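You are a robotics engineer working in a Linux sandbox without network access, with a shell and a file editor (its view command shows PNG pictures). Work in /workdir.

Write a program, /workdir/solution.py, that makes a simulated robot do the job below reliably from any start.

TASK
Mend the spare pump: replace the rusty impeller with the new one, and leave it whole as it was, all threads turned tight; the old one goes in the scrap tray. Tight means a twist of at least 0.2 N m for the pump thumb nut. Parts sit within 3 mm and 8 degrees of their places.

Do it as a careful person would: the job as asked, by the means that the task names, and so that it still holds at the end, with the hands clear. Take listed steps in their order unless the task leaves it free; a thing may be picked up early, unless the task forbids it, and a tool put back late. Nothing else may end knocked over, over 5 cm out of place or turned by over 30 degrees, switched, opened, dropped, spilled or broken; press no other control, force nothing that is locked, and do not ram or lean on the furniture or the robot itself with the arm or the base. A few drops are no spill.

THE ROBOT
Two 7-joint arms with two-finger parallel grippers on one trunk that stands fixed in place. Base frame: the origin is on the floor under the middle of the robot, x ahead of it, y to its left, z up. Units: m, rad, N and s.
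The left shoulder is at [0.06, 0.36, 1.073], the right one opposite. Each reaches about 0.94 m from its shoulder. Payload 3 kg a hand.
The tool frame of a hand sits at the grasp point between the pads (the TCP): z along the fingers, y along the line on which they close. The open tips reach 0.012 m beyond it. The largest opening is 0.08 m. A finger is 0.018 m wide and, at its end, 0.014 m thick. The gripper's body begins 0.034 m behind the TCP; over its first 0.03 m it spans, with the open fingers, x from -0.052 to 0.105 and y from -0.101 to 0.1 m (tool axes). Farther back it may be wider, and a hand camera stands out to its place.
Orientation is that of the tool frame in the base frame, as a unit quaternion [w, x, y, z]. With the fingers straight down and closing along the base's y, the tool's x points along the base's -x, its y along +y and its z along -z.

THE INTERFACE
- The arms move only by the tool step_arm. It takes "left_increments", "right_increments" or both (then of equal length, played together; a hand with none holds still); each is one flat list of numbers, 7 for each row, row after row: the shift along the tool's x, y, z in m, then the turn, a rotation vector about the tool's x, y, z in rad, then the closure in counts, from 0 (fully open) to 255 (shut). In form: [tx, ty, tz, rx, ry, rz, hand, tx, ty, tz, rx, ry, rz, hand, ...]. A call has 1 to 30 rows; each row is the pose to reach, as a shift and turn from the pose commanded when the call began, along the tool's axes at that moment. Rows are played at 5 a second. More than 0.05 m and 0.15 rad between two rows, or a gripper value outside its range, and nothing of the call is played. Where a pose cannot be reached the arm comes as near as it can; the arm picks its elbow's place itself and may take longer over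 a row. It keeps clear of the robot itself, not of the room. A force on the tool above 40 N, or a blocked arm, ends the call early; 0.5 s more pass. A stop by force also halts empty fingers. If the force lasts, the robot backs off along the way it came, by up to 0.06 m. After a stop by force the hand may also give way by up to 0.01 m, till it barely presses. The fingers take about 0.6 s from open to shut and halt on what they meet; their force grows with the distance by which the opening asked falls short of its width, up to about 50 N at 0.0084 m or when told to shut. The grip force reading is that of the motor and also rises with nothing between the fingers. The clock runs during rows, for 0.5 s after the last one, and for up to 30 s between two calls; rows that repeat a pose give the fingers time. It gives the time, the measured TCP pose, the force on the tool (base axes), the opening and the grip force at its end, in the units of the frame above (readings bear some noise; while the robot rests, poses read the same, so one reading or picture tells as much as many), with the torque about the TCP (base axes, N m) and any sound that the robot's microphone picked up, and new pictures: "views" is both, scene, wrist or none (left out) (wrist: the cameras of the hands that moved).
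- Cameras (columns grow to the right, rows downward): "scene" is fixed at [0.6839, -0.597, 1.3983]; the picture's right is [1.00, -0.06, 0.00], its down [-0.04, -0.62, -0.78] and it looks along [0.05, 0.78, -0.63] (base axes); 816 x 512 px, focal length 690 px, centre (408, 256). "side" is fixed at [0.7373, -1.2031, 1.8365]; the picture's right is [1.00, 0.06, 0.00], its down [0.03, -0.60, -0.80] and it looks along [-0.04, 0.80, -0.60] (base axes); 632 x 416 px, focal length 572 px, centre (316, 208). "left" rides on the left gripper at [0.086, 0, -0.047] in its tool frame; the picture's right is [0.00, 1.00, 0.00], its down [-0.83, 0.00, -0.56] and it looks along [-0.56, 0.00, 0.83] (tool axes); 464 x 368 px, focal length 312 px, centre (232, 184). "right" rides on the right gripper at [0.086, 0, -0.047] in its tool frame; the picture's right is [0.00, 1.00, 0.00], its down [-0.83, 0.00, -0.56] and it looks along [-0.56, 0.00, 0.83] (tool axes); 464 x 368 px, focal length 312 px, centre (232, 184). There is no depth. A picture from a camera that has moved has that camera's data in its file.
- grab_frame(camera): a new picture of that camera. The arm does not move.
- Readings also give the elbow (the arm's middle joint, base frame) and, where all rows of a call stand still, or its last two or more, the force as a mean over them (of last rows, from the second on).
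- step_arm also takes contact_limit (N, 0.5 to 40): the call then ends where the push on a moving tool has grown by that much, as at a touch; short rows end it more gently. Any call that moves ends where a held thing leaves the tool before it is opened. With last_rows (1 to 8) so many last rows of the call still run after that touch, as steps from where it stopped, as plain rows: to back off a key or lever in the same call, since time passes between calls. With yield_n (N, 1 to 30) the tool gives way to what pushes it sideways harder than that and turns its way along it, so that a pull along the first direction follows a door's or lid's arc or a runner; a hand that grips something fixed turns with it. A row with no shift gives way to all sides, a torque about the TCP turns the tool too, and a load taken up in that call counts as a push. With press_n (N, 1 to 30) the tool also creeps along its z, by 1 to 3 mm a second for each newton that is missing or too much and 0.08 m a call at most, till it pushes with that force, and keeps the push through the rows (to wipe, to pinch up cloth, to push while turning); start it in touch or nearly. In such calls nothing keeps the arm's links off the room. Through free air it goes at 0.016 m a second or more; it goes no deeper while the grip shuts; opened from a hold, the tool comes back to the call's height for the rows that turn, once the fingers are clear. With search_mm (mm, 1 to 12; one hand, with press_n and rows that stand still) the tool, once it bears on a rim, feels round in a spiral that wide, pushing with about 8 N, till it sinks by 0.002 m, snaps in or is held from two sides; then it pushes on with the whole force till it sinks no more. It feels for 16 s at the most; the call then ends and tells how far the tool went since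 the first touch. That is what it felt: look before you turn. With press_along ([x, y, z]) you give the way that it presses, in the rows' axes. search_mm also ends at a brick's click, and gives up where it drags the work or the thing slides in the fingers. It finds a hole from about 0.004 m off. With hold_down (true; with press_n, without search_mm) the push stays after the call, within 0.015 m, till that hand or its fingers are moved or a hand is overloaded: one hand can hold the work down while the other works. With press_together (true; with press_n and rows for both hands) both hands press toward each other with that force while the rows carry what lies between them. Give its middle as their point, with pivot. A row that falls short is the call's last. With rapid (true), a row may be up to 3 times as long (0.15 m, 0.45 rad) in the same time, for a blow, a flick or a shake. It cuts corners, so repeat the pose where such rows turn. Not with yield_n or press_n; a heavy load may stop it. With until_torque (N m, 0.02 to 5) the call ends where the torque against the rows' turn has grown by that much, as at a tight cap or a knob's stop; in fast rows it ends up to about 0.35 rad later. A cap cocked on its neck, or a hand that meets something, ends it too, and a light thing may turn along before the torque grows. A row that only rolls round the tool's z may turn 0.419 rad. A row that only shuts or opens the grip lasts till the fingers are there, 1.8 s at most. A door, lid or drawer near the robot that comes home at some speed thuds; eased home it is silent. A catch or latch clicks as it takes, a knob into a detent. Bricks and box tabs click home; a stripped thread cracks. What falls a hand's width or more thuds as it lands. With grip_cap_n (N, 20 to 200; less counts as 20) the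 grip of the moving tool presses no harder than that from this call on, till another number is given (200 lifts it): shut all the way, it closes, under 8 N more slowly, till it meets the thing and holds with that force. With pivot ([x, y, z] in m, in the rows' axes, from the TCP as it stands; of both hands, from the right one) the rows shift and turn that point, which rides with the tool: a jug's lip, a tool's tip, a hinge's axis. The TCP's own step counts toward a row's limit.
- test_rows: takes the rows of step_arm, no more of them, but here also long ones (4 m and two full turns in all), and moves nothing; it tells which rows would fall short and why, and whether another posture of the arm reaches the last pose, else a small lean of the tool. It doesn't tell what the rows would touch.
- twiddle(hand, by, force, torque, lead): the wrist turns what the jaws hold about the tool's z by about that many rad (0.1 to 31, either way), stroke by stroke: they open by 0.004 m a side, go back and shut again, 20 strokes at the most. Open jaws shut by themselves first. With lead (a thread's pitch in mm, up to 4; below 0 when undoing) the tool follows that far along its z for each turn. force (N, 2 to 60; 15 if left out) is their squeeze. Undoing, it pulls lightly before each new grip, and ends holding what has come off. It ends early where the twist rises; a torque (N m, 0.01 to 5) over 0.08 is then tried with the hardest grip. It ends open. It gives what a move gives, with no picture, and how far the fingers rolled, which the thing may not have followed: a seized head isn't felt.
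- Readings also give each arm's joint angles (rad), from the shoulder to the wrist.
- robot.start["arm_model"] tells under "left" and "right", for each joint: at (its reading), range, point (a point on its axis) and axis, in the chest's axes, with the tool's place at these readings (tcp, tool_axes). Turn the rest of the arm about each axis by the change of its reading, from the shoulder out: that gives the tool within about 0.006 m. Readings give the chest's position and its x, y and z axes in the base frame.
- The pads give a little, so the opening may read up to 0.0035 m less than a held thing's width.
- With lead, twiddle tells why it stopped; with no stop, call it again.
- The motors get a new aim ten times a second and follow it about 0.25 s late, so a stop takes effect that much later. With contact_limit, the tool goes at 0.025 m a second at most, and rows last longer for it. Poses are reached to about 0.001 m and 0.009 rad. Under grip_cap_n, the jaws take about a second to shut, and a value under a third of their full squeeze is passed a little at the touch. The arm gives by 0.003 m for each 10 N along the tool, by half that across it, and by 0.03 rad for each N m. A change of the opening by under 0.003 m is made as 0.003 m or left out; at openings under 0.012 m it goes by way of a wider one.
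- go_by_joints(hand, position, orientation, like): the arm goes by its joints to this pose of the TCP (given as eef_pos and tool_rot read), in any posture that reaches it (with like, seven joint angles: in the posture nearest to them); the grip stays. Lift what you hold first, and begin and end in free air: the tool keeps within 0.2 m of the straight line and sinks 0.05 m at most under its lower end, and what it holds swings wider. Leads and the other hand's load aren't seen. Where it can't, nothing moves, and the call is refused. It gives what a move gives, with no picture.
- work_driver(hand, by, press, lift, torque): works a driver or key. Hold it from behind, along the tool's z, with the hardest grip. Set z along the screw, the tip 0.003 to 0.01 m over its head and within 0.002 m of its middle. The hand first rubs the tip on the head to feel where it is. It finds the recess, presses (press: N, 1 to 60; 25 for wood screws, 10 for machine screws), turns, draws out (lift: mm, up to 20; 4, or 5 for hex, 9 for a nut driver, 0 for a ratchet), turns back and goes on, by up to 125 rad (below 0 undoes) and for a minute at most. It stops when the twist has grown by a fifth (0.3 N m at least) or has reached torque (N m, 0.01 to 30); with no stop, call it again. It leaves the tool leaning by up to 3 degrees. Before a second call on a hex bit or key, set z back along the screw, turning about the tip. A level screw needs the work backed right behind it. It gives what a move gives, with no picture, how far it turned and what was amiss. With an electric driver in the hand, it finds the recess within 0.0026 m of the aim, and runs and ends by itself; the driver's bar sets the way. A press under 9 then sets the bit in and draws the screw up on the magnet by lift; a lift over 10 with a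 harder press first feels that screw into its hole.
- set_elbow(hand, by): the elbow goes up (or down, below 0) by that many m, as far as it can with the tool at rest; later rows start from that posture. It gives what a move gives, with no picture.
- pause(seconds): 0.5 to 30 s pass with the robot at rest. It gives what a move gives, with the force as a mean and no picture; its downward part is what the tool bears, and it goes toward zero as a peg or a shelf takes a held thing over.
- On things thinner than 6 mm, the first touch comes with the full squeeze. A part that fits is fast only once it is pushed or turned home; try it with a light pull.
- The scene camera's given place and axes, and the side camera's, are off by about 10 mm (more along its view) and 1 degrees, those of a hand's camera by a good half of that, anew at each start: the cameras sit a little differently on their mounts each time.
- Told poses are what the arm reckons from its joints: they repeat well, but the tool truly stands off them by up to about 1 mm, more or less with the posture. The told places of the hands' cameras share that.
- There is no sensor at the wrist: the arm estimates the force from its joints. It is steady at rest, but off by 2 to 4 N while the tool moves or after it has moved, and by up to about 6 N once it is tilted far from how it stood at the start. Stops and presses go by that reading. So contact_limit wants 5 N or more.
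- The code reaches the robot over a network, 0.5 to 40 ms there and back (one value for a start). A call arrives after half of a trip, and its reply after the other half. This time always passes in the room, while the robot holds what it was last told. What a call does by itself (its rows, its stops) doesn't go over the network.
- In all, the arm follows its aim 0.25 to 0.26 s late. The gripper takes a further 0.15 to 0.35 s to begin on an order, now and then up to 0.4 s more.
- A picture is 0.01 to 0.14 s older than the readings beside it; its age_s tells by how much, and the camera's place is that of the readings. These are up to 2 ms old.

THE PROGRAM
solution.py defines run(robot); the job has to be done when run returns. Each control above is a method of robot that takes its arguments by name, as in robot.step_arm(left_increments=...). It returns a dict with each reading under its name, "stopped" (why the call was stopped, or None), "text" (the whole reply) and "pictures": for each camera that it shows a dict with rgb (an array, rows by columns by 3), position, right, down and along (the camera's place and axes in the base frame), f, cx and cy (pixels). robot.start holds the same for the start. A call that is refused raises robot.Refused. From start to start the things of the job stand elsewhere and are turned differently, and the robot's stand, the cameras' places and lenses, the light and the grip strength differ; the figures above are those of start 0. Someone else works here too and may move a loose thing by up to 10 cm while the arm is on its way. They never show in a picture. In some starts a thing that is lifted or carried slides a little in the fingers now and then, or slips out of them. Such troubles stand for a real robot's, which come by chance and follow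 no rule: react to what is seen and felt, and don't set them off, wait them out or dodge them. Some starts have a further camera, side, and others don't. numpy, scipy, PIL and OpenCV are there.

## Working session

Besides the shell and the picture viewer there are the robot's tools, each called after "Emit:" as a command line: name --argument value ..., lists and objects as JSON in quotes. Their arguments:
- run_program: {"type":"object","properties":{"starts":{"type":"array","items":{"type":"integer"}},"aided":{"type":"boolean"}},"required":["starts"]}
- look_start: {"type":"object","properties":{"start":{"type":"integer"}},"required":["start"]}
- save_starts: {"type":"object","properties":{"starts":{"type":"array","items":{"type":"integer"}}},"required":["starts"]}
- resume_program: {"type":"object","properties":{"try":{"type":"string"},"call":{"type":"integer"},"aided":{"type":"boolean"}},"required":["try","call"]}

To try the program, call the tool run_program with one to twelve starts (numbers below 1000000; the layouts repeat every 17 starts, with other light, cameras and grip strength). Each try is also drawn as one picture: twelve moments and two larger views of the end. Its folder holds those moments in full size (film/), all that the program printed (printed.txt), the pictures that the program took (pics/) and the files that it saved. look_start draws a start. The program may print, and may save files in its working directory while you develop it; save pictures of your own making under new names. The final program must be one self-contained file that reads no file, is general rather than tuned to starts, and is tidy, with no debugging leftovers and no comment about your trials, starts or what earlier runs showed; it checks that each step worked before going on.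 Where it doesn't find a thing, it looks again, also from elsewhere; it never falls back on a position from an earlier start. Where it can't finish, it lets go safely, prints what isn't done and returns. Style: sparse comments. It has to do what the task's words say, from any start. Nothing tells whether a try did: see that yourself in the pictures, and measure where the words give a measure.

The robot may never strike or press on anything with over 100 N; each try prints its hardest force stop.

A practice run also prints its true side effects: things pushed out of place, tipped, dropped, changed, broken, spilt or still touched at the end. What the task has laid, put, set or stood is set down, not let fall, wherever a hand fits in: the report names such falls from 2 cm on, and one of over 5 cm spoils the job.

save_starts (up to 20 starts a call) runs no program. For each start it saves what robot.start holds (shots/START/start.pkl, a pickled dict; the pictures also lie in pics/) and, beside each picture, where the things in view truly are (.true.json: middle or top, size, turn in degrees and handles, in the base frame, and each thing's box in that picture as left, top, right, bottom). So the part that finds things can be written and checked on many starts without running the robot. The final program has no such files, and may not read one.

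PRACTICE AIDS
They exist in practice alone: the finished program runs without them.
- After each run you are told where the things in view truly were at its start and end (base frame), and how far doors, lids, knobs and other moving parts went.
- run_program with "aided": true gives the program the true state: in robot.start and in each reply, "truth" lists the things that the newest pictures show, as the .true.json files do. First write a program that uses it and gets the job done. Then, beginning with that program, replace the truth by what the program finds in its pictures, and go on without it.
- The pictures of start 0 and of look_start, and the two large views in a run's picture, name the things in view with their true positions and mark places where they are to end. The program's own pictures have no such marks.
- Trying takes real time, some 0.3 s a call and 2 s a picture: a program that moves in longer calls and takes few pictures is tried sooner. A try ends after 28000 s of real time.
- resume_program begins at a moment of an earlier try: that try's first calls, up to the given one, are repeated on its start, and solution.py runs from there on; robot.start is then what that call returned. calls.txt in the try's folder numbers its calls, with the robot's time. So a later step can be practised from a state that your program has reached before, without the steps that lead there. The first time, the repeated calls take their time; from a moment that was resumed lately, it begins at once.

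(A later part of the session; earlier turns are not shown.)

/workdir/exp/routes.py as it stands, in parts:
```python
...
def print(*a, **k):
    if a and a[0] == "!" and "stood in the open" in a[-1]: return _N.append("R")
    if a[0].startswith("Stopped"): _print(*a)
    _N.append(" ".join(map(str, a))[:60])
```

```bash
cd /workdir && for s in 0 1 2; do echo s$s $(cat runs/031_*/drops.txt | grep -c " s$s ") drops, $(cat runs/031_*/drops.txt | grep " s$s " | grep -c FAIL) fail; done; grep "FAIL" runs/031_*/drops.txt | sed 's/runs.031_start//; s/.drops.txt//; s/no hand can get at the [a-z]* thumb nut/nohand/; s/! [0-9]* drag_out Cornered(.no hand can get at the[a-z ]*//' | cut -c1-330; echo; grep "ok.*\(D(\|!\|no:\)" runs/031_*/drops.txt | sed 's/runs.031_start//; s/.drops.txt//' | cut -c1-200
```

```text
s0 36 drops, 0 fail
s1 30 drops, 1 fail
s2 51 drops, 12 fail
11:657 s2 out 83,-8,84 -> 1500,-643,-726 t90 FAIL > pick_up third thumb nut   645 t1066.5 r step n2 [ 0.6944 -0.1963  0.8054] e [-0.4 -0   646 pic right = see third thumb nut True [ 0.6946 -0.1961  0.7402] y-0.0 t   647 t1067.5 r step n2 [ 0.6941 -0.1964  0.79  ] e [-0.5 -0   648 t1070.4 r step n12 contact_limit=6 [ 0.6947 -0.19
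12:395 s2 out 87,31,71 -> 52,131,15 t90 FAIL > pick_up third thumb nut   382 t658.5 r step n4 [ 0.7808 -0.2231  0.8045] e [ 0.1 -0.   383 pic right = see third thumb nut True [ 0.7817 -0.2226  0.7396] y-0.0 t   384 t659.5 r step n2 [ 0.7816 -0.2226  0.7899] e [-0.1 -0.   385 t662.4 r step n12 contact_limit=6 [ 0.7816 -0.222   0.
12:593 s1 in -50,-29,91 -> -417,-266,-686 t180 FAIL > pick_up second thumb nut   581 t963.9 r step n6 [ 0.4751 -0.089   0.8048] e [ 0.2 -0.   582 pic right = see second thumb nut True [ 0.4745 -0.0889  0.7397] y-180.   583 t964.9 r step n2 [ 0.4737 -0.0887  0.7903] e [-0.8  0.   584 t967.8 r step n12 contact_limit=6 [ 0.4746 -0.
12:676 s2 out 108,25,68 -> 80,139,16 t125 FAIL > pick_up first thumb nut   664 t1084.4 r step n5 [ 0.782  -0.2227  0.8051] e [-0.1  0   665 pic right = see first thumb nut True [ 0.7824 -0.2224  0.7396] y-180.0   666 t1085.5 r step n2 [ 0.7828 -0.2222  0.7899] e [ 0.4  0   667 t1088.4 r step n12 contact_limit=6 [ 0.782  -0.222  
14:668 s2 in 45,25,99 -> 65,-10,13 t180 FAIL > pick_up third thumb nut   656 t1028.4 r step n2 [ 0.8087 -0.1952  0.8075] e [-0.2  0   657 pic right = see third thumb nut True [ 0.8082 -0.1958  0.7405] y-180.0   658 t1029.4 r step n2 [ 0.8085 -0.1958  0.7928] e [ 0.3 -0   659 t1032.3 r step n12 contact_limit=6 [ 0.8086 -0.1955  0
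14:689 s2 in 15,46,92 -> 55,9,25 t83 FAIL > pick_up second thumb nut   677 t1058.7 r step n10 [ 0.5554 -0.0511  0.8083] e [0.5 0.   678 pic right = see second thumb nut True [ 0.5545 -0.0523  0.7405] y0.0 t   679 t1059.6 r step n2 [ 0.5536 -0.0519  0.7932] e [-0.9  0   680 t1062.5 r step n12 contact_limit=6 [ 0.5547 -0.0524  0  
16:260 s2 in 24,31,100 -> 44,8,68 t0 FAIL > pick_up third thumb nut   248 t452.4 r step n5 [ 0.7051 -0.2447  0.8074] e [0.5 0.2    249 pic right = see third thumb nut True [ 0.7043 -0.2443  0.7418] y-180.0   250 t453.4 r step n2 [ 0.7039 -0.245   0.792 ] e [-0.4 -0.   251 t456.3 r step n12 contact_limit=6 [ 0.7043 -0.2442  0.   
5:737 s2 in 0,58,92 -> 46,78,8 t0 FAIL > pick_up third thumb nut   725 t1207.2 r step n2 [ 0.5841 -0.2103  0.8062] e [-0.3 -0   726 pic right = see third thumb nut True [ 0.5842 -0.2099  0.7406] y0.0 t0   727 t1208.1 r step n2 [ 0.5841 -0.2099  0.7911] e [-0.1 -0   728 t1211.0 r step n12 contact_limit=6 [ 0.584  -0.2096  0   729
6:174 s2 out 100,-4,65 -> -1562,-1778,-726 t90 FAIL > pick_up third thumb nut   162 t333.6 r step n2 [ 0.7397 -0.1516  0.805 ] e [ 0.1  0.   163 pic right = see third thumb nut True [ 0.7396 -0.1522  0.7398] y0.0 t0   164 t334.6 r step n2 [ 0.74   -0.1522  0.7906] e [ 0.4 -0.   165 t337.6 r step n12 contact_limit=6 [ 0.7398 -0.1
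6:432 s2 in 16,48,94 -> 79,78,7 t180 FAIL > pick_up second thumb nut   420 t710.8 r step n2 [0.4641 0.0251 0.8052] e [-0.   0.1 -   421 pic right = see second thumb nut True [0.4638 0.0246 0.7403] y-180.0 t   422 t711.8 r step n2 [0.4633 0.0247 0.7906] e [-0.5  0.1 -   423 t714.7 r step n12 contact_limit=6 [0.4641 0.0249 0.755  
6:560 s2 in 0,58,95 -> 32,100,11 t43 FAIL > pick_up first thumb nut   548 t913.7 r step n4 [ 0.7092 -0.1647  0.8053] e [-0.4  0.   549 pic right = see first thumb nut True [ 0.7099 -0.1646  0.7401] y-180.0   550 t914.8 r step n2 [ 0.7103 -0.1648  0.7906] e [ 0.4 -0.   551 t917.7 r step n12 contact_limit=6 [ 0.7097 -0.1641  0.   
9:180 s2 in 28,28,100 -> 448,-70,13 t90 FAIL > pick_up third thumb nut   168 t339.2 r step n2 [ 0.8308 -0.1886  0.8075] e [-0.1  0.   169 pic right = see third thumb nut True [ 0.8307 -0.1892  0.741 ] y0.0 t0   170 t340.1 r step n2 [ 0.8303 -0.1894  0.7936] e [-0.4 -0.   171 t343.1 r step n12 contact_limit=6 [ 0.8307 -0.1893  0.
9:663 s2 out 71,-1,88 -> 200,-115,14 t90 FAIL > pick_up second thumb nut   651 t1043.7 r step n3 [ 0.5985 -0.0533  0.8075] e [ 0.5  0   652 pic right = see second thumb nut True [ 0.5978 -0.0534  0.7408] y-180.   653 t1044.6 r step n2 [ 0.5973 -0.0539  0.7937] e [-0.5 -0   654 t1047.5 r step n12 contact_limit=6 [ 0.5983 -0.0536 

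1:187 s2 out 90,-36,88 -> 99,-1,7 t0 ok > pick_up third thumb nut   175 t374.5 r step n3 [ 0.769  -0.2938  0.8064] e [0.1 0.4    176 pic right = see third thumb nut True [ 0.7692 -0.2942  0.741 ] y-18
1:307 s2 in 99,-46,77 -> 125,-60,13 t136 ok > pick_up third thumb nut   295 t559.3 r step n2 [ 0.7476 -0.2876  0.8065] e [-0.3  0.   296 pic right = see third thumb nut True [ 0.7473 -0.2876  0.741 ] 
1:730 s0 in 51,-29,93 -> 49,-30,76 t0 ok > pick_up third thumb nut   718 t1230.9 r step n4 [ 0.7687 -0.3082  0.8063] e [-0.4  0   719 pic right = see third thumb nut True [ 0.7691 -0.3085  0.7409] y-0
11:392 s1 out -104,-90,44 -> -90,-119,8 t0 ok > pick_up third thumb nut   379 t656.7 r step n4 [ 0.6886 -0.189   0.8061] e [0.  0.3    380 pic right = see third thumb nut True [ 0.6886 -0.189   0.7402
12:555 s1 out -78,-63,68 -> -72,-55,15 t0 ok > pick_up second thumb nut   543 t903.3 r step n2 [ 0.4829 -0.0818  0.8055] e [-0.5  0.   544 pic right = see second thumb nut True [ 0.4832 -0.0818  0.739
14:533 s2 in -3,49,95 -> -4,32,69 t180 ok > pick_up third thumb nut   521 t825.2 r step n2 [ 0.8235 -0.1951  0.8078] e [-0.2 -0.   522 pic right = see third thumb nut True [ 0.8232 -0.1946  0.7406] y0
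14:718 s2 out 132,-41,44 -> 131,-40,8 t0 ok > pick_up first thumb nut   706 t1100.8 r step n6 [ 0.8161 -0.2584  0.8076] e [ 0.2  0   707 pic right = see first thumb nut True [ 0.8151 -0.2591  0.7404] 
16:148 s0 in 51,-29,92 -> 89,-38,6 t0 ok > pick_up third thumb nut   136 t306.1 r step n13 [ 0.7262 -0.2648  0.8065] e [ 0.2  0   137 pic right = see third thumb nut True [ 0.726  -0.2651  0.7418] y0.
16:425 s2 out 95,-47,80 -> 125,54,5 t180 ok > pick_up second thumb nut   413 t684.5 r step n9 [ 0.6959 -0.233   0.8064] e [ 0.4 -0.   414 pic right = see second thumb nut True [ 0.6951 -0.233   0.7417
16:506 s1 out -129,-139,44 -> -123,-128,6 t0 ok > pick_up second thumb nut   494 t830.5 r step n9 [ 0.7019 -0.2261  0.8069] e [-0.4  0.   495 pic right = see second thumb nut True [ 0.7018 -0.2263  0.
16:582 s0 out 141,-51,45 -> 84,-35,5 t180 ok > pick_up second thumb nut   570 t943.8 r step n2 [ 0.5288 -0.0522  0.8075] e [0.1 0.2    571 pic right = see second thumb nut True [ 0.5289 -0.0525  0.741
16:729 s0 out 141,-50,44 -> 90,-36,5 t180 ok > pick_up second thumb nut   717 t1198.4 r step n9 [ 0.7043 -0.23    0.8069] e [-0.4  0   718 pic right = see second thumb nut True [ 0.7042 -0.2304  0.741
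5:219 s2 out 85,-33,83 -> 74,-4,12 t156 ok > pick_up third thumb nut   207 t399.8 r step n2 [ 0.5834 -0.2097  0.8061] e [-0.9  0.   208 pic right = see third thumb nut True [ 0.5841 -0.2096  0.7406] y
```

```bash
cd /workdir && cat > dev/drops.py <<'E'
import re,glob,sys
for f in sorted(glob.glob(f'/workdir/runs/{sys.argv[1]}_*/drops.txt')):
    for l in open(f):
        head=' '.join(l.split()[:8]); notes=re.findall(r"D\([^)]*\)|! \d+ \w+ \w+|no: \d+ \w+",l)
        if 'FAIL' in head or notes or len(sys.argv)>2 and sys.argv[2] in head: print(f.split('start')[1].split('/')[0],head,*notes[:8],'|',l.strip()[-48:] if 'FAIL' in head else l.split()[-1])
E
python3 dev/drops.py 031 | cut -c1-260
```

```text
1 187 s2 out 90,-36,88 -> 99,-1,7 t0 ok D(67,-85,11 t0) | 60
1 307 s2 in 99,-46,77 -> 125,-60,13 t136 ok D(127,-68,4 t178) D(116,-87,5 t179) | 104
1 730 s0 in 51,-29,93 -> 49,-30,76 t0 ok ! 747 put_aside Lost | 32
11 392 s1 out -104,-90,44 -> -90,-119,8 t0 ok ! 410 put_aside Lost | 33
11 657 s2 out 83,-8,84 -> 1500,-643,-726 t90 FAIL | ] e [ 0.2 -0   657 pic right #### drop 657 floor
12 395 s2 out 87,31,71 -> 52,131,15 t90 FAIL ! 403 drag_out Cornered | humb  403 no hand can get at the third thumb nut
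12 555 s1 out -78,-63,68 -> -72,-55,15 t0 ok ! 572 put_aside Lost | 33
12 593 s1 in -50,-29,91 -> -417,-266,-686 t180 FAIL |  e [-1.2 -0.   593 pic right #### drop 593 floor
12 676 s2 out 108,25,68 -> 80,139,16 t125 FAIL ! 684 drag_out Cornered | humb  684 no hand can get at the first thumb nut
14 533 s2 in -3,49,95 -> -4,32,69 t180 ok no: 544 is_there | 127
14 668 s2 in 45,25,99 -> 65,-10,13 t180 FAIL ! 676 drag_out Cornered | humb  676 no hand can get at the third thumb nut
14 689 s2 in 15,46,92 -> 55,9,25 t83 FAIL ! 705 drag_out Cornered | humb 705 no hand can get at the second thumb nut
14 718 s2 out 132,-41,44 -> 131,-40,8 t0 ok ! 735 pick_up Lost | 29
16 148 s0 in 51,-29,92 -> 89,-38,6 t0 ok ! 165 pick_up Lost | 30
16 260 s2 in 24,31,100 -> 44,8,68 t0 FAIL ! 277 put_aside Lost ! 311 drag_out Cornered | humb  311 no hand can get at the third thumb nut
16 425 s2 out 95,-47,80 -> 125,54,5 t180 ok D(154,29,5 t179) | 117
16 506 s1 out -129,-139,44 -> -123,-128,6 t0 ok ! 526 set_down Lost | 32
16 582 s0 out 141,-51,45 -> 84,-35,5 t180 ok D(88,-68,4 t179) | 116
16 729 s0 out 141,-50,44 -> 90,-36,5 t180 ok ! 769 put_aside Lost | 112
5 219 s2 out 85,-33,83 -> 74,-4,12 t156 ok D(81,-9,8 t163) D(90,-15,5 t179) D(104,-29,5 t180) | 156
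5 737 s2 in 0,58,92 -> 46,78,8 t0 FAIL ! 745 drag_out Cornered | humb  745 no hand can get at the third thumb nut
6 174 s2 out 100,-4,65 -> -1562,-1778,-726 t90 FAIL |  e [-0.6 -0.   174 pic right #### drop 174 floor
6 432 s2 in 16,48,94 -> 79,78,7 t180 FAIL ! 440 drag_out Cornered | humb 440 no hand can get at the second thumb nut
6 560 s2 in 0,58,95 -> 32,100,11 t43 FAIL ! 568 drag_out Cornered | humb  568 no hand can get at the first thumb nut
9 180 s2 in 28,28,100 -> 448,-70,13 t90 FAIL ! 314 find Trouble | ot found') 314 the third thumb nut was not found
9 663 s2 out 71,-1,88 -> 200,-115,14 t90 FAIL | e second thumb nut could not be put in its place
```

```bash
cd /workdir && ls && wc -l src/*.py && cat build.py
```

```text
build.py
dev
exp
lg.sh
mont.py
pics
pr.sh
runs
shots
solution.py
src
src_v1
src_v2
src_v3
src_v4
start0
tmp
util.py
  240 src/a_view.py
  182 src/b_parts.py
  164 src/c_arm.py
  244 src/d_bench.py
  720 src/e_job.py
  122 src/z_dev.py
 1672 total
import sys,glob,base64,zlib,re
# build.py [final] [resume=FOLDER:STEP] [stop=K] [exp=FILE]
o=dict(a.split('=') if '=' in a else (a,1) for a in sys.argv[1:])
s=''.join(open(f).read() for f in sorted(glob.glob('src/[a-y]_*.py')))
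if 'final' not in o:
    d=open('src/z_dev.py').read()
    if 'resume' in o:
        f,k=o['resume'].split(':')
        d=d.replace('_RESUME = None',f"_RESUME = {k}, {base64.b64encode(zlib.compress(open(f'runs/{f}/state{k}.pkl','rb').read()))!r}")
        print([l for l in open(f'runs/{f}/log.txt') if l.startswith(f'#### step {k} ')])
    if 'stop' in o: d=d.replace('_STOP = None',f"_STOP = {o['stop']}")
    s+=d+(open(o['exp']).read() if 'exp' in o else '')
open('solution.py','w').write(s); compile(s,'s','exec'); print(s.count('\n'),'lines')
```

```bash
cd /workdir && cat src/e_job.py
```

```text
Hold = namedtuple("Hold", "place axes width")


class Job:
    def __init__(self, robot):
        self.robot = robot
        self.arms = [Arm(robot, "right"), Arm(robot, "left")]
        self.fixed = {name: Camera() for name in ("scene", "side") if name in robot.start["pictures"]}
        self.nuts = [Part(f"{nth} thumb nut", NUT, stud) for nth, stud in zip(("first", "second", "third"), STUDS)]
        self.cover = Part("cover", COVER)
        self.rusty = Part("rusty impeller", RUSTY)
        self.new = Part("new impeller", NEW, fitted=False)
        self.bench = Bench([*self.nuts, self.cover, self.rusty, self.new])
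        self.held = self.hold = self.cover_spot = None

    # Moving

    def travel(self, goal, opening=None):
        arm = self.arm
        opening = arm.opening if opening is None else opening
        points = np.vstack([finger_points(arm.width), finger_points(opening)])
        if self.held:
            points = np.vstack([points, self.load()])
        way = self.bench.way(arm, arm.pose, goal, points, self.held)
        pace = (0.02, 0.14) if self.held else (0.035, 0.3)
        rows = []
        for leg in ([arm.pose, way[0]], way, [way[-1], goal]):
            if leg is way or leg[0].place[2] != leg[-1].place[2]:
                rows += along(leg, *pace) + [leg[-1]]
        stopped = arm.play([(pose, opening) for pose in rows], rapid=not self.held)
        self.check_grip()
        if stopped:
            raise (OutOfReach if stopped == FELL_SHORT else Trouble)(f"the {arm.name} arm did not get through")
        if abs(goal.lean) > 0.35:
            arm.raise_elbow()
        arm.trim()

    def rise(self, by, step=0.008):
        self.arm.move(raised(self.arm.pose, by), step)
        self.check_grip()

    def withdraw(self, arm):
        above = arm.nearest(Pose(at(arm.place, arm.rest.place[2] - 0.12), arm.pose.yaw, 0.0))
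        if arm.place[2] < above.place[2]:
            arm.move(raised(arm.pose, 0.03), 0.02)
            arm.move(above, 0.04)
        arm.move(arm.rest, 0.045, 0.3, rapid=True)

    def use(self, arm):
        if arm is not self.arm:
            self.withdraw(self.arm)
            self.arm = arm
        if arm.pump:
            self.bench.set_pump(*arm.pump)

    def look_from(self, place, yaw=None):
        """Take a picture with the hand as near to this place as it reaches."""
        arm = self.arm
        pose = Pose(place, arm.bearing(place) if yaw is None else yaw, arm.pose.lean if self.held else 0.0)
        for _ in range(2):
            pose = arm.nearest(pose)
            pose = self.bench.way(arm, pose, pose, finger_points(0.08), self.held)[-1]
        with suppress(OutOfReach):
            self.travel(pose, None if self.held else 0.08)
        return arm.look()

    def come_near(self, place):
        over = Pose(at(place, self.bench.top + 0.16), self.arm.bearing(place), 0.15)
        if not self.held and not self.arm.reaches(over):
            self.use(min(self.arms, key=lambda a: abs(apart(a.shoulder, place) - 0.5)))

    def fixed_views(self):
        return [View(self.robot.grab_frame(camera=name)["pictures"][name], camera)
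                for name, camera in self.fixed.items()]

    # Finding

    def survey(self):
        for arm in self.arms:
            self.withdraw(arm)
        self.find_pump()
        for arm in sorted(self.arms, key=lambda a: -apart(a.shoulder, self.bench.origin)):
            self.use(arm)
            self.measure_pump()
        views = [self.look_from(self.bench.spot([x, -0.12, 0.36]), self.facing()) for x in (0.15, -0.15)]
        for view in views:
            self.bench.chart(view)
        self.find_tray(views)
        self.find(self.new, views)
        self.cover_spot = self.choose_spot(self.cover, COVER.grip, 0.0)[0], 0.075

    def facing(self):
        bearing = self.arm.bearing(self.bench.origin)
        return bearing + np.clip(wrap(self.bench.yaw + PI / 2 - bearing), -1.4, 1.4)

    def find_pump(self):
        middle = np.array([0.65, 0.0, USUAL_BENCH_HEIGHT])
        coarse, fine = (np.radians(np.arange(-180, 180, step)) for step in (7.5, 3))
        guesses = [best_of(*scan(view, PUMP_MARKS, middle, 0.45, 0.006, coarse)) for view in self.fixed_views()]
        guesses.sort(key=lambda guess: -guess[1])
        guesses += [(middle + [0, y, 0], 0, -PI / 2) for y in (0, -0.25, 0.25)]
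        for place, _, yaw in guesses:
            self.bench.set_pump(place, yaw)
            self.use(max(self.arms, key=lambda a: apart(a.shoulder, place)))
            view = self.look_from(self.bench.spot([0, -0.06, 0.34]), self.facing())
            place, score, yaw = best_of(*scan(view, PUMP_MARKS, place, 0.25, 0.004, fine))
            if score > 0.55 and match_pump(view, place, yaw):
                self.bench.set_pump(place, yaw)
                self.bench.find_leaflet(view)
                return
        raise Trouble("the pump was not found")

    def measure_pump(self):
        """Look at the pump from all round and touch it, to learn how this hand's camera sits."""
        arm, bench = self.arm, self.bench
        bearing = arm.bearing(bench.origin)
        sightings = []
        for turn, ahead, aside, height in ((0, -0.05, 0, 0.3), (1.3, 0, 0.04, 0.2), (0, -0.02, -0.05, 0.18),
                                           (0, -0.02, 0.05, 0.17), (-1.3, -0.01, 0, 0.16), (-2.6, 0, 0, 0.18)):
            yaw = bearing + arm.side * turn
            view = self.look_from(bench.origin + about_z(yaw) @ [ahead, aside * arm.side, height], yaw)
            matches = match_pump(view, bench.origin, bench.yaw)
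            if matches:
                sightings.append((view, matches))
                bench.set_pump(*calibrate(sightings, bench.origin, bench.yaw))
        if len(sightings) < 4:
            raise Trouble("the closed pump could not be made out")
        inlet = bench.spot([0, 0, COVER.seat + 0.04 + 0.012])
        lean = next((lean for lean in LEANS if arm.reaches(Pose(inlet, bearing, lean))), None)
        if lean is not None:
            touch = Pose(inlet + (0.007 * lean * UP - 0.005 * np.sign(lean) * heading(bearing)), bearing, lean)
            self.travel(raised(touch, 0.02), 0.02)
            above = arm.lower(touch, 0.02)
            self.rise(0.03, 0.02)
            if abs(above) > 0.018:
                raise Trouble("the pump's inlet was not felt")
            bench.set_pump(*calibrate(sightings, bench.origin + above * UP, bench.yaw))
        arm.pump = bench.origin, bench.yaw
        for view, _ in sightings:
            bench.chart(view)

    def search_views(self, near, glimpse):
        """Hand views of where a thing was, of where the fixed cameras see it, then of the whole bench."""
        def view_of(place, height, turn=0.0):
            self.come_near(place)
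            return self.look_from(at(place, self.bench.top + height), self.arm.bearing(place) + turn)

        if near is not None:
            for height, turn in ((0.2, 0.0), (0.26, 1.4), (0.26, -1.4)):
                yield view_of(near, height, turn)
        self.travel(self.arm.rest._replace(lean=self.arm.pose.lean))
        for place in [glimpse(view) for view in self.fixed_views()]:
            if place is not None:
                yield view_of(place, 0.2)
        for x in (0.0, 0.18, 0.36, -0.18, -0.36):
            for y, turn in ((-0.12, 0.0), (0.04, -1.4 * self.arm.side)):
                yield view_of(self.bench.spot([x, y, 0]), 0.26, turn)

    def tray_in(self, view):
        coarse, fine = np.radians(np.arange(0, 180, 10)), np.radians(np.r_[-9:10:3, 81:100:3])
        place, score, yaw = best_of(*scan(view, TRAY_MARKS, self.bench.origin, 0.55, 0.006, coarse))
        place, score, yaw = best_of(*scan(view, TRAY_MARKS, place, 0.012, 0.002, yaw + fine))
        return (place, yaw) if score > 0.55 else (None, None)

    def find_tray(self, views):
        bench = self.bench
        for view in chain(views, self.search_views(bench.tray and bench.tray[0], lambda v: self.tray_in(v)[0])):
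            tray = self.tray_in(view)
            if tray[0] is not None:
                bench.tray = tray
                return
        raise Trouble("the scrap tray was not found")

    def glimpses(self, view, part):
        """Places on the bench where the picture has the part's colours, the likeliest first."""
        bench = self.bench
        places, scores, _ = scan(view, part.shape.marks, bench.origin, 0.5, 0.003)
        x, y, _ = bench.local(places).T
        likely = (scores > 0.35) & (abs(x) < WORK_SPAN) & (y < bench.leaflet + 0.3 * (abs(x) > 0.28))
        places, scores = places[likely], scores[likely]
        for middle, radius in bench.decoys(part):
            scores[view.passes(places + 0.01 * UP, middle) < radius] = 0
        if part.place is not None:
            scores -= np.linalg.norm((places - part.place)[:, :2], axis=1).clip(0, 0.15)
        return peaks(places, scores, 0.025, 3)

    def see(self, view, part):
        """Whether the picture shows the part upright on the bench; notes where."""
        for place in self.glimpses(view, part):
            found = fit_upright(view, part.shape, place)
            if found.quality > (0.7 if part.shape is NUT else 0.45):
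                part.note(found)
                return True
        return False

    def circle(self, part, place, back):
        """Look at a place from four sides, and fit the part there whichever way up it lies."""
        self.come_near(place)
        arm = self.arm
        yaws = arm.bearing(place) + arm.side * np.array([1.4, 0, -1.4, -2.8])
        over = at(place, self.bench.top + 0.105 + 1.5 * part.shape.tiers[-1][1])
        yaws = sorted(yaws, reverse=bool(arm.pose.yaw > yaws.mean()))
        views = [self.look_from(over - back * heading(yaw), yaw) for yaw in yaws]
        return self.bench.locate(views, part, place)

    def find(self, part, views=()):
        if any(self.see(view, part) for view in views):
            return
        if part.place is not None:
            part.place = at(part.middle, self.bench.top)
        for sure in (part.shape.sure, 0.85 * part.shape.sure):
            views = self.search_views(part.place, lambda v: next(iter(self.glimpses(v, part)), None))
            tried = []
            for place in chain([part.place], (place for view in views for place in self.glimpses(view, part))):
                if place is None or len(tried) > 11 or any(apart(place, other) < 0.03 for other in tried):
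                    continue
                tried.append(place)
                found = self.circle(part, place, 0.035)
                if 0.65 * sure < found.quality <= sure:
                    found = self.circle(part, found.place, -0.01)
                if found.quality > sure:
                    return part.note(found)
        raise Trouble(f"the {part.name} was not found")

    def is_there(self, view, part):
        edges = part.shape.hull if part.askew else part.shape.edges
        spin = 0.05 if part.shape.period else 0
        found = fit([view], edges, part.place, part.axes, (0.002, 0.002, 0.0005, 0, 0, spin))
        return found.quality > 0.22 and apart(found.place, part.place) < 0.003

    # Holding

    def grip(self, part, width):
        """Shut the fingers on the part and note how it lies between them."""
        arm = self.arm
        arm.fingers(0.0, grip_cap_n=200)
        if abs(arm.width - width) > 0.0035 and not (part.shape is NUT and part.askew and arm.width > 0.007):
            arm.fingers(max(arm.width, width) + 0.012)
            return False
        self.take_hold(part)
        return True

    def take_hold(self, part):
        arm = self.arm
        axes = arm.axes.T @ part.axes
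        squared = axes[:, 2] * ([0, 1, 0] if part.shape is NUT and arm.width < 0.02 else [1, 0, 1])
        squaring = [*np.cross(axes[:, 2], squared), np.linalg.norm(squared) + axes[:, 2] @ squared + 1e-9]
        axes = Rot.from_quat(squaring).as_matrix() @ axes
        middle = arm.axes.T @ (part.middle - arm.place) * [1, 0, 1]
        self.held, self.hold = part, Hold(middle - part.shape.core[1] * axes[:, 2], axes, arm.width)
        part.fitted = False

    def load(self):
        return self.hold.place + self.held.shape.bulk @ self.hold.axes.T

    def check_grip(self):
        part, arm = self.held, self.arm
        if part:
            part.place, part.axes = arm.place + arm.axes @ self.hold.place, arm.axes @ self.hold.axes
            if arm.width < self.hold.width - 0.005 or "left the tool" in (arm.reply["stopped"] or ""):
                arm.play([(None, 0.0)] * 5)
                if abs(arm.width - self.hold.width) < 0.005:
                    raise Misfit(f"the {part.name} has shifted in the fingers")
                self.held = None
                arm.fingers(self.hold.width + 0.012)
                raise Lost(f"the {part.name} slipped from the fingers")

    def check_hold(self):
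        """Look whether the held part has slid in the fingers."""
        part, arm = self.held, self.arm
        self.check_grip()
        view, edges = arm.look(), part.shape.edges
        frame = about_z(arm.pose.yaw)
        spin = 0.1 if part.shape.period else 0
        still = fit([view], edges, part.place, part.axes, (0.0003, 0.0005, 0.0003, 0, 0.01, spin / 10), (4, 2), frame)
        slack = 0.003, 0.0005, 0.003, 0, 0.1, spin
        slid = best_fit(fit([view], edges, part.place + frame @ [x, 0, z], part.axes, slack, (12, 6, 3, 2), frame)
                        for x, z in ((0, 0), (0.004, 0), (-0.004, 0), (0, -0.004), (0, -0.008)))
        moved = np.linalg.norm(slid.place - part.place) > 0.0025 or angle_between(slid.axes, part.axes) > 0.07
        if moved and slid.quality > max(0.3, still.quality + 0.15):
            part.place, part.axes = slid.place, slid.axes
            self.take_hold(part)
        return view

    def release(self):
        self.check_grip()
        part, self.held = self.held, None
        if part.askew:
            self.arm.play([(None, self.hold.width + 0.005)] * 8)
        self.arm.fingers(self.hold.width + 0.012)
        self.rise(0.05, 0.015)

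    def pose_for(self, place, yaw, lean):
        """The hand's pose that puts the held part at this place."""
        return Pose(place - tool_axes(yaw, lean) @ self.hold.place, yaw, lean)

    def level_lean(self):
        """The hand's lean at which the held part is upright."""
        axis = self.hold.axes[:, 2]
        return np.arctan2(-axis[0], -axis[2]) if abs(axis[1]) < 0.7 else 0.0

    def plan_grasp(self, part, onward=None, arms=None, failed=()):
        """The easiest arm, pose and width to take the part, counting the effort of what is to follow."""
        options = []
        leans = LEANS if part.fitted else LEANS + STEEP_LEANS
        for arm, lean, lift in product(arms or self.arms, leans, (0.0, 0.006) if part.shape is NUT else (0.0,)):
            poses, skew, widths = part.grasp(YAWS, lean, lift)
            efforts = self.bench.effort(arm, poses, part, None if part.fitted else widths.max() + 0.012)
< truncated lines 312-399 >
...} has to be stood in the open first")
                return
            self.rise(0.05, 0.015)
            self.find(part, [arm.look()] if flat else [])
            if np.linalg.norm(part.place - expected) < 0.003:
                failed.append(pose)
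        raise Trouble(f"the {part.name} could not be picked up")

    def choose_spot(self, part, height, lean):
        arm, bench = self.arm, self.bench
        places, lack = bench.free_spots(part, self.cover_spot if self.cover.fitted and part is not self.cover else None)
        costs = 60 * lack
        for weight, end in ((1.5, bench.spot(part.home)), (2.5, part.place)):
            costs += weight * (apart(places.T, end) + 3 * bench.crossing(part, end, places))
        grips = places + height * UP
        costs[~arm.reaches(Pose(grips, arm.bearing(grips), lean * (abs(lean) < 0.35)), 0.015)] = np.inf
        opening = (self.hold.width if self.held else part.shape.width) + 0.012
        best = np.inf, None, None
        for k in np.argsort(costs):
            if costs[k] >= best[0]:
                break
            efforts = bench.effort(arm, Pose(grips[k], YAWS, lean), part, opening)
            efforts += costs[k] + 0.25 * bool(self.held) * abs(YAWS - arm.pose.yaw)
            if efforts.min() < best[0]:
                best = efforts.min(), places[k], YAWS[efforts.argmin()]
        if best[1] is None:
            raise Trouble(f"there is no room on the bench for the {part.name}")
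        return best[1:]

    def landing(self):
        """The hand's height and lean that put the held part on the bench as nearly upright as the hand allows."""
        for lean in np.linspace(np.clip(self.level_lean(), -1.0, 0.8), 0, 80):
            down = -tool_axes(0.0, lean)[2]
            height = max((self.load() @ down).max(), (finger_points(0.0) @ down).max())
            if height > (HAND_BODY @ down).max() + 0.001:
                break
        return height, lean

    def set_down(self, pose):
        arm = self.arm
        if arm.pose.place[2] > pose.place[2] + 0.03:
            arm.move(raised(pose, 0.025), 0.01)
            self.check_grip()
        above = arm.lower(pose, min(0.008, arm.outline(pose)[:, 2].min() - self.bench.top - 0.001))
        self.check_grip()
        if above > 0.011:
            self.rise(0.03)
            return False
        self.release()
        return True

    def put_aside(self):
        part = self.held
        for attempt in range(8):
            hold, (height, lean) = self.hold, self.landing()
            spot, yaw = self.choose_spot(part, height, lean)
            pose = Pose(spot + height * UP, yaw, lean)
            self.travel(raised(pose, 0.045))
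            view = self.arm.look() if part.askew else self.check_hold()
            if attempt > 4 or self.hold is hold and self.bench.is_clear(view, spot, part):
                if self.set_down(pose):
                    return self.find(part, [] if part.askew else [self.arm.look()])
                self.bench.taken.append((spot, 0.03))
        raise Trouble(f"the {part.name} could not be set down")

    def fetch(self, part, onward):
        if not part.fitted:
            self.pick_up(part, onward)
        elif part.shape is NUT:
            self.unscrew(part)
        else:
            self.lift_out(part, onward)

    def deliver(self, part, action=None, onward=None):
        """Do something with the part, or just stand it on the bench, fetching it again if it slips or will not fit."""
        aside = False
        for _ in range(16):
            try:
                if not self.held:
                    aside = False
                    self.fetch(part, onward)
                if action and not aside:
                    return action()
                self.put_aside()
            except Misfit:
                aside = True
            except Lost:
                self.find(part)
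            if not (action or self.held or part.askew or part.foot > self.bench.top + 0.004):
                return
        raise Trouble(f"the {part.name} could not be put in its place")

    # The pump

    def lift_out(self, part, onward=None):
        arm = self.plan_grasp(part, onward)[0]
        self.use(arm)
        for _ in range(3):
            _, pose, width = self.plan_grasp(part, onward, [arm])
            self.travel(raised(pose, 0.035), width + 0.012)
            if arm.lower(pose, 0) < 0.003 and self.grip(part, width):
                return self.rise(STUD_TOP - part.shape.seat + 0.005, 0.004)
            self.rise(0.05, 0.015)
        raise Trouble(f"the {part.name} could not be gripped")

    def insert(self, place, yaw, free):
        """Lower the held part from `free` above this place on to it, feeling for the fit."""
        arm = self.arm
        self.travel(raised(self.pose_for(place, yaw, self.level_lean()), free + 0.012))
        turn = yaw_of(self.held.axes)
        self.check_hold()
        if self.held.shape.period:
            yaw -= wrap(yaw_of(self.held.axes) - turn)
        pose = self.pose_for(place, yaw, self.level_lean())
        arm.move(raised(pose, free + 0.004), 0.004)
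        self.check_grip()
        arm.trim()
        above = arm.lower(pose, 0.004)
        for _ in range(2):
            self.check_grip()
            if above > 0.0035:
                arm.play([(None, 0.0)] * 2, press_n=6, search_mm=4, press_along=[float(v) for v in -arm.ordered[1][2]])
                above = arm.place[2] - pose.place[2]
        self.check_grip()
        if above > 0.0035:
            self.rise(free + 0.01 - above, 0.003)
            raise Misfit(f"the {self.held.name} does not go on")

    def is_seated(self, part):
        home = self.bench.spot(part.home)

        def sits(found):
            return found.quality > 0.35 and np.linalg.norm(found.place - home) < 0.0025 and tilt_of(found.axes) < 0.14

        slack = 0.003, 0.003, 0.003, 0, 0, 0.03
        return (sits(fit([self.arm.look()], part.shape.edges, home, about_z(self.bench.yaw), slack))
                or any(sits(self.circle(part, home, back)) for back in (0.035, -0.01)))

    def seat_effort(self, part, arm, lean):
        if part.shape is NUT:
            return self.stroke_room(arm, part, lean)[0]
        grip = self.bench.spot(part.home) + part.shape.grip * UP
        yaws = self.seat_yaws(part, YAWS[:, None]) if part is self.cover else YAWS
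        return self.bench.effort(arm, Pose(grip, yaws, lean), part).min(axis=-1)

    def seat_yaws(self, part, yaw):
        """The hand's yaws that seat the part taken at this yaw; the cover goes back the way round it was."""
        alike = 2 * PI * np.arange(-1, 2) if part is self.cover else part.shape.period * np.arange(-6, 7)
        return yaw + wrap(self.bench.yaw - yaw_of(part.axes)) + alike

    def seat(self):
        part, bench = self.held, self.bench
        home = bench.spot(part.home)
        self.check_hold()
        yaws = self.seat_yaws(part, self.arm.measured().yaw)
        efforts = bench.effort(self.arm, Pose(home + part.shape.grip * UP, yaws, self.level_lean()), part)
        if not np.isfinite(efforts.min()):
            raise Misfit(f"this hand cannot bring the {part.name} to the pump")
        self.insert(home, yaws[efforts.argmin()], 0.021 if part is self.new else STUD_TOP - COVER.seat)
        self.release()
        part.fitted = True
        bench.set_pump(bench.origin, bench.yaw)
        if not self.is_seated(part):
            part.fitted = False
            self.find(part)
            raise Misfit(f"the {part.name} does not sit right")

    def tray_effort(self, arm, lean):
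        poses = Pose(self.bench.tray[0] + (0.004 + RUSTY.grip) * UP, YAWS, lean)
        return self.bench.effort(arm, poses, self.rusty).min()

    def scrap(self):
        arm, bench = self.arm, self.bench
        for _ in range(6):
            floor, lean = bench.tray[0] + 0.004 * UP, self.level_lean()
            efforts = bench.effort(arm, Pose(floor + RUSTY.grip * UP, YAWS, lean), self.rusty)
            efforts += 0.25 * abs(YAWS - arm.pose.yaw)
            if not np.isfinite(efforts.min()):
                raise Misfit("this hand cannot bring the rusty impeller to the tray")
            pose = self.pose_for(floor, YAWS[efforts.argmin()], lean)
            self.travel(raised(pose, 0.05))
            self.find_tray([self.check_hold()])
            over_tray = apart(bench.tray[0], floor) < 0.008 and apart(arm.pose.place, pose.place) < 0.001
            if over_tray and self.set_down(pose):
                break
        if self.held or not self.is_scrapped():
            raise Misfit("the rusty impeller is not in the tray")

    def is_scrapped(self):
        bench = self.bench
        view = self.look_from(bench.tray[0] + 0.16 * UP)
        self.find_tray([view])
        place, score, _ = best_of(*scan(view, RUSTY.marks, bench.tray[0] + 0.004 * UP, 0.03, 0.002))
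        if score > 0.4:
            self.rusty.place = place
        else:
            self.find(self.rusty, [view])
        return apart(self.rusty.middle, bench.tray[0]) < 0.045 and self.rusty.foot < bench.top + 0.01

    def scrap_rusty(self):
        try:
            self.deliver(self.rusty, self.scrap, self.tray_effort)
        except Trouble:
            if self.held or self.rusty.fitted or not self.is_scrapped():
                raise

    def stroke_room(self, arm, nut, lean):
        """The effort of turning this nut, and the widest span of yaws that the hand has for it."""
        pose = Pose(self.bench.spot(nut.home) + (NUT.grip + 0.006 * abs(lean)) * UP, YAWS, lean)
        spans, count = ndimage.label(arm.reaches(pose) & (self.bench.room(arm, pose, nut) > 0.007))
        if not count:
            return np.inf, 0, 0
        yaws = YAWS[spans == 1 + np.bincount(spans)[1:].argmax()]
        if len(yaws) < 6:
            return np.inf, 0, 0
        return 2 / (yaws[-1] - yaws[0]) + 3 * abs(lean), yaws[0], yaws[-1]

    def regrip(self, pose, **options):
        """Open, swing to this pose and shut on the nut again."""
        arm, opening = self.arm, NUT.width + 0.012
        swing = [(p, opening) for p in along([arm.pose, pose], 0.01, 0.41)]
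        stopped = arm.play([(None, opening)] + swing + [(None, 0.0)], rapid=True, **options)
        if stopped or abs(arm.width - NUT.width) > 0.003:
            raise Trouble("the fingers lost the nut on its stud")

    def unscrew(self, nut):
        arm, lean = min(product(self.arms, LEANS), key=lambda o: self.seat_effort(nut, *o) + 0.2 * (o[0] != self.arm))
        self.use(arm)
        effort, low, high = self.stroke_room(arm, nut, lean)
        if not np.isfinite(effort):
            raise Trouble(f"no hand can turn the {nut.name}")
        grip = NUT.grip + 0.006 * abs(lean)
        seat = self.bench.spot(nut.home)
        self.travel(Pose(seat + (grip + 0.03) * UP, low, lean), NUT.width + 0.012)
        if arm.lower(Pose(seat + grip * UP, low, lean), 0) > 0.003:
            raise Trouble(f"the fingers do not get round the {nut.name}")
        turned = 0.0
        while turned < 10:
            self.regrip(Pose(seat + (grip + min(turned * PITCH, THREAD)) * UP, low, lean), grip_cap_n=200)
            turned += (high - low) / (2 * PI)
            arm.move(raised(arm.pose, (high - low) / (2 * PI) * PITCH)._replace(yaw=high), turn=0.41, rapid=True)
            if turned * PITCH > THREAD - 0.0005:
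                pose, before = arm.pose, arm.place[2]
                arm.move(raised(pose, 0.004), 0.002)
                if arm.place[2] > before + 0.0027:
                    nut.place = arm.place - grip * UP
                    self.take_hold(nut)
                    self.rise(0.014, 0.003)
                    return
                arm.move(pose)
        raise Trouble(f"the {nut.name} does not come off")

    def screw_on(self):
        nut, arm = self.held, self.arm
        self.check_hold()
        effort, low, high = self.stroke_room(arm, nut, self.level_lean())
        if not np.isfinite(effort):
            raise Misfit(f"this hand cannot turn the {nut.name}")
        seat = self.bench.spot(nut.home)
        self.insert(seat + THREAD * UP, min(max(arm.pose.yaw, low + 0.7), high), STUD_TOP - NUT.seat - THREAD)
        lean = self.level_lean()
        self.held, nut.fitted = None, True
        nut.place, nut.axes = seat, np.eye(3)
        grip = NUT.grip + 0.006 * abs(lean)
        turned = (arm.pose.yaw - low) / (2 * PI)
        arm.move(raised(arm.pose, -0.0007 - turned * PITCH)._replace(yaw=low), turn=0.3, rapid=True)
        arm.fingers(NUT.width + 0.012)
        arm.trim()
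        firm = 0
        while firm < 2:
            if turned > 10:
                raise Trouble(f"the {nut.name} does not get tight")
            left = THREAD / PITCH - 0.4 - turned
            last = left < 0.1
            sweep = high - low if last else min(high - low, 2 * PI * left)
            start = Pose(seat + (grip + max(THREAD - turned * PITCH, 0)) * UP, low + sweep, lean)
            self.regrip(start, grip_cap_n=40 if last else 200)
            end = Pose(seat + (grip + max(THREAD - (turned + sweep / (2 * PI)) * PITCH, 0)) * UP, low, lean)
            stopped = arm.move(end, turn=0.12, until_torque=0.33) if last else arm.move(end, turn=0.41, rapid=True)
            swept = start.yaw - arm.pose.yaw
            turned += swept / (2 * PI)
            firm = firm + 1 if stopped and "torque" in stopped and (swept < 0.6 or not firm) else 0
        arm.fingers(NUT.width + 0.012)
        self.rise(0.04, 0.015)
        if not self.is_seated(nut):
            raise Trouble(f"the {nut.name} is tight but not down on the cover")

    # The whole job

    def refit(self, part):
        self.deliver(part, self.screw_on if part.shape is NUT else self.seat, partial(self.seat_effort, part))

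    def steps(self):
        return [("look the bench over", self.survey),
                *((f"take off the {part.name}", partial(self.deliver, part)) for part in [*self.nuts, self.cover]),
                ("scrap the rusty impeller", self.scrap_rusty),
                *((f"fit the {part.name}", partial(self.refit, part)) for part in [self.new, self.cover]),
                *((f"tighten the {nut.name}", partial(self.refit, nut)) for nut in self.nuts[::-1])]

    def let_go(self):
        arm = self.arm
        if self.held:
            with suppress(Trouble):
                self.put_aside()
        if self.held:
            arm.lower(arm.pose._replace(place=at(arm.pose.place, self.bench.top + 0.014)), 0)
        if arm.opening == 0:
            arm.fingers(arm.width + 0.012)
        self.withdraw(arm)


def run(robot):
    job = Job(robot)
    steps = job.steps()
    try:
        while steps:
            steps[0][1]()
            print("Done:", steps.pop(0)[0])
    except Exception as why:
        print(f"Stopped: {why}. Not done:", "; ".join(name for name, _ in steps))
    with suppress(robot.Refused):
        job.let_go()
```

```bash
cd /workdir && sed -n 305,405p src/e_job.py
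```

```text
    def plan_grasp(self, part, onward=None, arms=None, failed=()):
        """The easiest arm, pose and width to take the part, counting the effort of what is to follow."""
        options = []
        leans = LEANS if part.fitted else LEANS + STEEP_LEANS
        for arm, lean, lift in product(arms or self.arms, leans, (0.0, 0.006) if part.shape is NUT else (0.0,)):
            poses, skew, widths = part.grasp(YAWS, lean, lift)
            efforts = self.bench.effort(arm, poses, part, None if part.fitted else widths.max() + 0.012)
            efforts += 4 * skew + 50 * lift
            efforts[skew > 0.2] += 12 if part.shape is NUT else np.inf
            if part.askew:
                axis = part.axes[:, 2] @ tool_axes(YAWS, lean)
                level = np.arctan2(-axis[:, 0], -axis[:, 2])
                righting = 0.5 * abs(level) + 3 * abs(level - np.clip(level, -0.85, 0.61))
                efforts += np.where(abs(axis[:, 1]) < 0.7, righting, 10)
            elif onward and np.isfinite(efforts.min()):
                efforts += np.minimum(onward(arm, lean), 10) if lean in LEANS else 10
            if part.shape is COVER:
                efforts += 0.3 * abs(wrap(YAWS - yaw_of(part.axes) - PI / 2))
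            for pose in failed:
                efforts += 6 * np.exp(-(wrap(YAWS - pose.yaw) / 0.5) ** 2 - ((lean - pose.lean) / 0.3) ** 2)
            efforts += 0.3 * (arm is not self.arm)
            k = efforts.argmin()
            options.append((efforts[k], arm, Pose(poses.place[k], YAWS[k], lean), widths[k]))
        effort, *grasp = min(options, key=lambda option: option[0])
        if not np.isfinite(effort):
            raise Cornered(f"no hand can get at the {part.name}")
        return grasp

    def plan_drag(self, nut):
        """The easiest arm and pose to lay shut fingertips on the nut, and the shift that draws it into the open."""
        bench = self.bench
        shifts, openness = bench.ways_out(nut)
        lengths, options = np.linalg.norm(shifts, axis=1), [(np.inf,)]
        for arm, lean, ahead in product(self.arms, LEANS + STEEP_LEANS, (0.0, 0.007, -0.007)):
            tips = tool_axes(YAWS, lean) @ [0.009 * np.sign(lean), 0, 0.012]
            places = at(nut.middle, nut.crown) + ahead * heading(YAWS) - tips
            efforts = bench.effort(arm, Pose(places, YAWS, lean), nut, 0.0) + 150 * abs(ahead)
            k = efforts.argmin()
            if np.isfinite(efforts[k]) and len(shifts):
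                ways = places[k] + np.linspace(0.25, 1, 4)[:, None, None] * shifts
                leading = (ahead * unit(shifts) @ heading(YAWS[k])).clip(0)
                costs = efforts[k] + bench.effort(arm, Pose(ways, YAWS[k], lean), nut, 0.0).max(axis=0) + 1000 * leading
                costs += 20 * apart(ways[-1].T, arm.shoulder).clip(0.65) + 5 * lengths - 300 * openness
                options.append((costs.min(), arm, Pose(places[k], YAWS[k], lean), shifts[costs.argmin()]))
        cost, *drag = min(options, key=lambda option: option[0])
        if not np.isfinite(cost):
            raise Cornered(f"no hand can get at the {nut.name}")
        return drag

    def drag_out(self, nut):
        arm, pose, shift = self.plan_drag(nut)
        self.use(arm)
        self.travel(raised(pose, 0.03), 0.0)
        if abs(arm.lower(pose, 0.004)) < 0.003:
            arm.move(raised(arm.pose, -0.0015))
            arm.move(arm.pose._replace(place=arm.pose.place + shift), 0.004, contact_limit=20)
        self.rise(0.03, 0.005)
        nut.place = nut.place + 0.7 * shift
        self.find(nut)

    def pick_up(self, part, onward=None):
        failed = []
        for _ in range(10):
            try:
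                arm, pose, width = self.plan_grasp(part, onward, failed=failed)
            except Cornered:
                if part.shape is not NUT:
                    raise
                self.drag_out(part)
                continue
            self.use(arm)
            expected, askew = part.place, part.askew
            try:
                self.travel(raised(pose, 0.05), width + 0.012)
            except OutOfReach:
                failed.append(pose)
                continue
            view = arm.look()
            flat = tilt_of(part.axes) < 0.07 and part.place[2] < self.bench.top + 0.003
            if not (flat and self.see(view, part) or self.is_there(view, part)):
                self.find(part)
                if np.linalg.norm(part.place - expected) < 0.003:
                    failed.append(pose)
                continue
            if np.linalg.norm(part.place - expected) > 0.003:
                continue
            pose = pose._replace(place=pose.place + part.place - expected)
            arm.move(raised(pose, 0.035), 0.01)
            arm.trim()
            astride = arm.lower(pose, 0) < 0.003 and (failed or not flat or self.is_there(arm.look(), part))
            if astride and self.grip(part, width):
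                high = part.foot - self.bench.top
                self.rise(max(0.015, (STUD_TOP + 0.005 - high) * (high > 0.02)), 0.005)
                if askew or pose.lean in STEEP_LEANS:
                    raise Misfit(f"the {part.name} has to be stood in the open first")
                return
            self.rise(0.05, 0.015)
            self.find(part, [arm.look()] if flat else [])
            if np.linalg.norm(part.place - expected) < 0.003:
                failed.append(pose)
        raise Trouble(f"the {part.name} could not be picked up")
```

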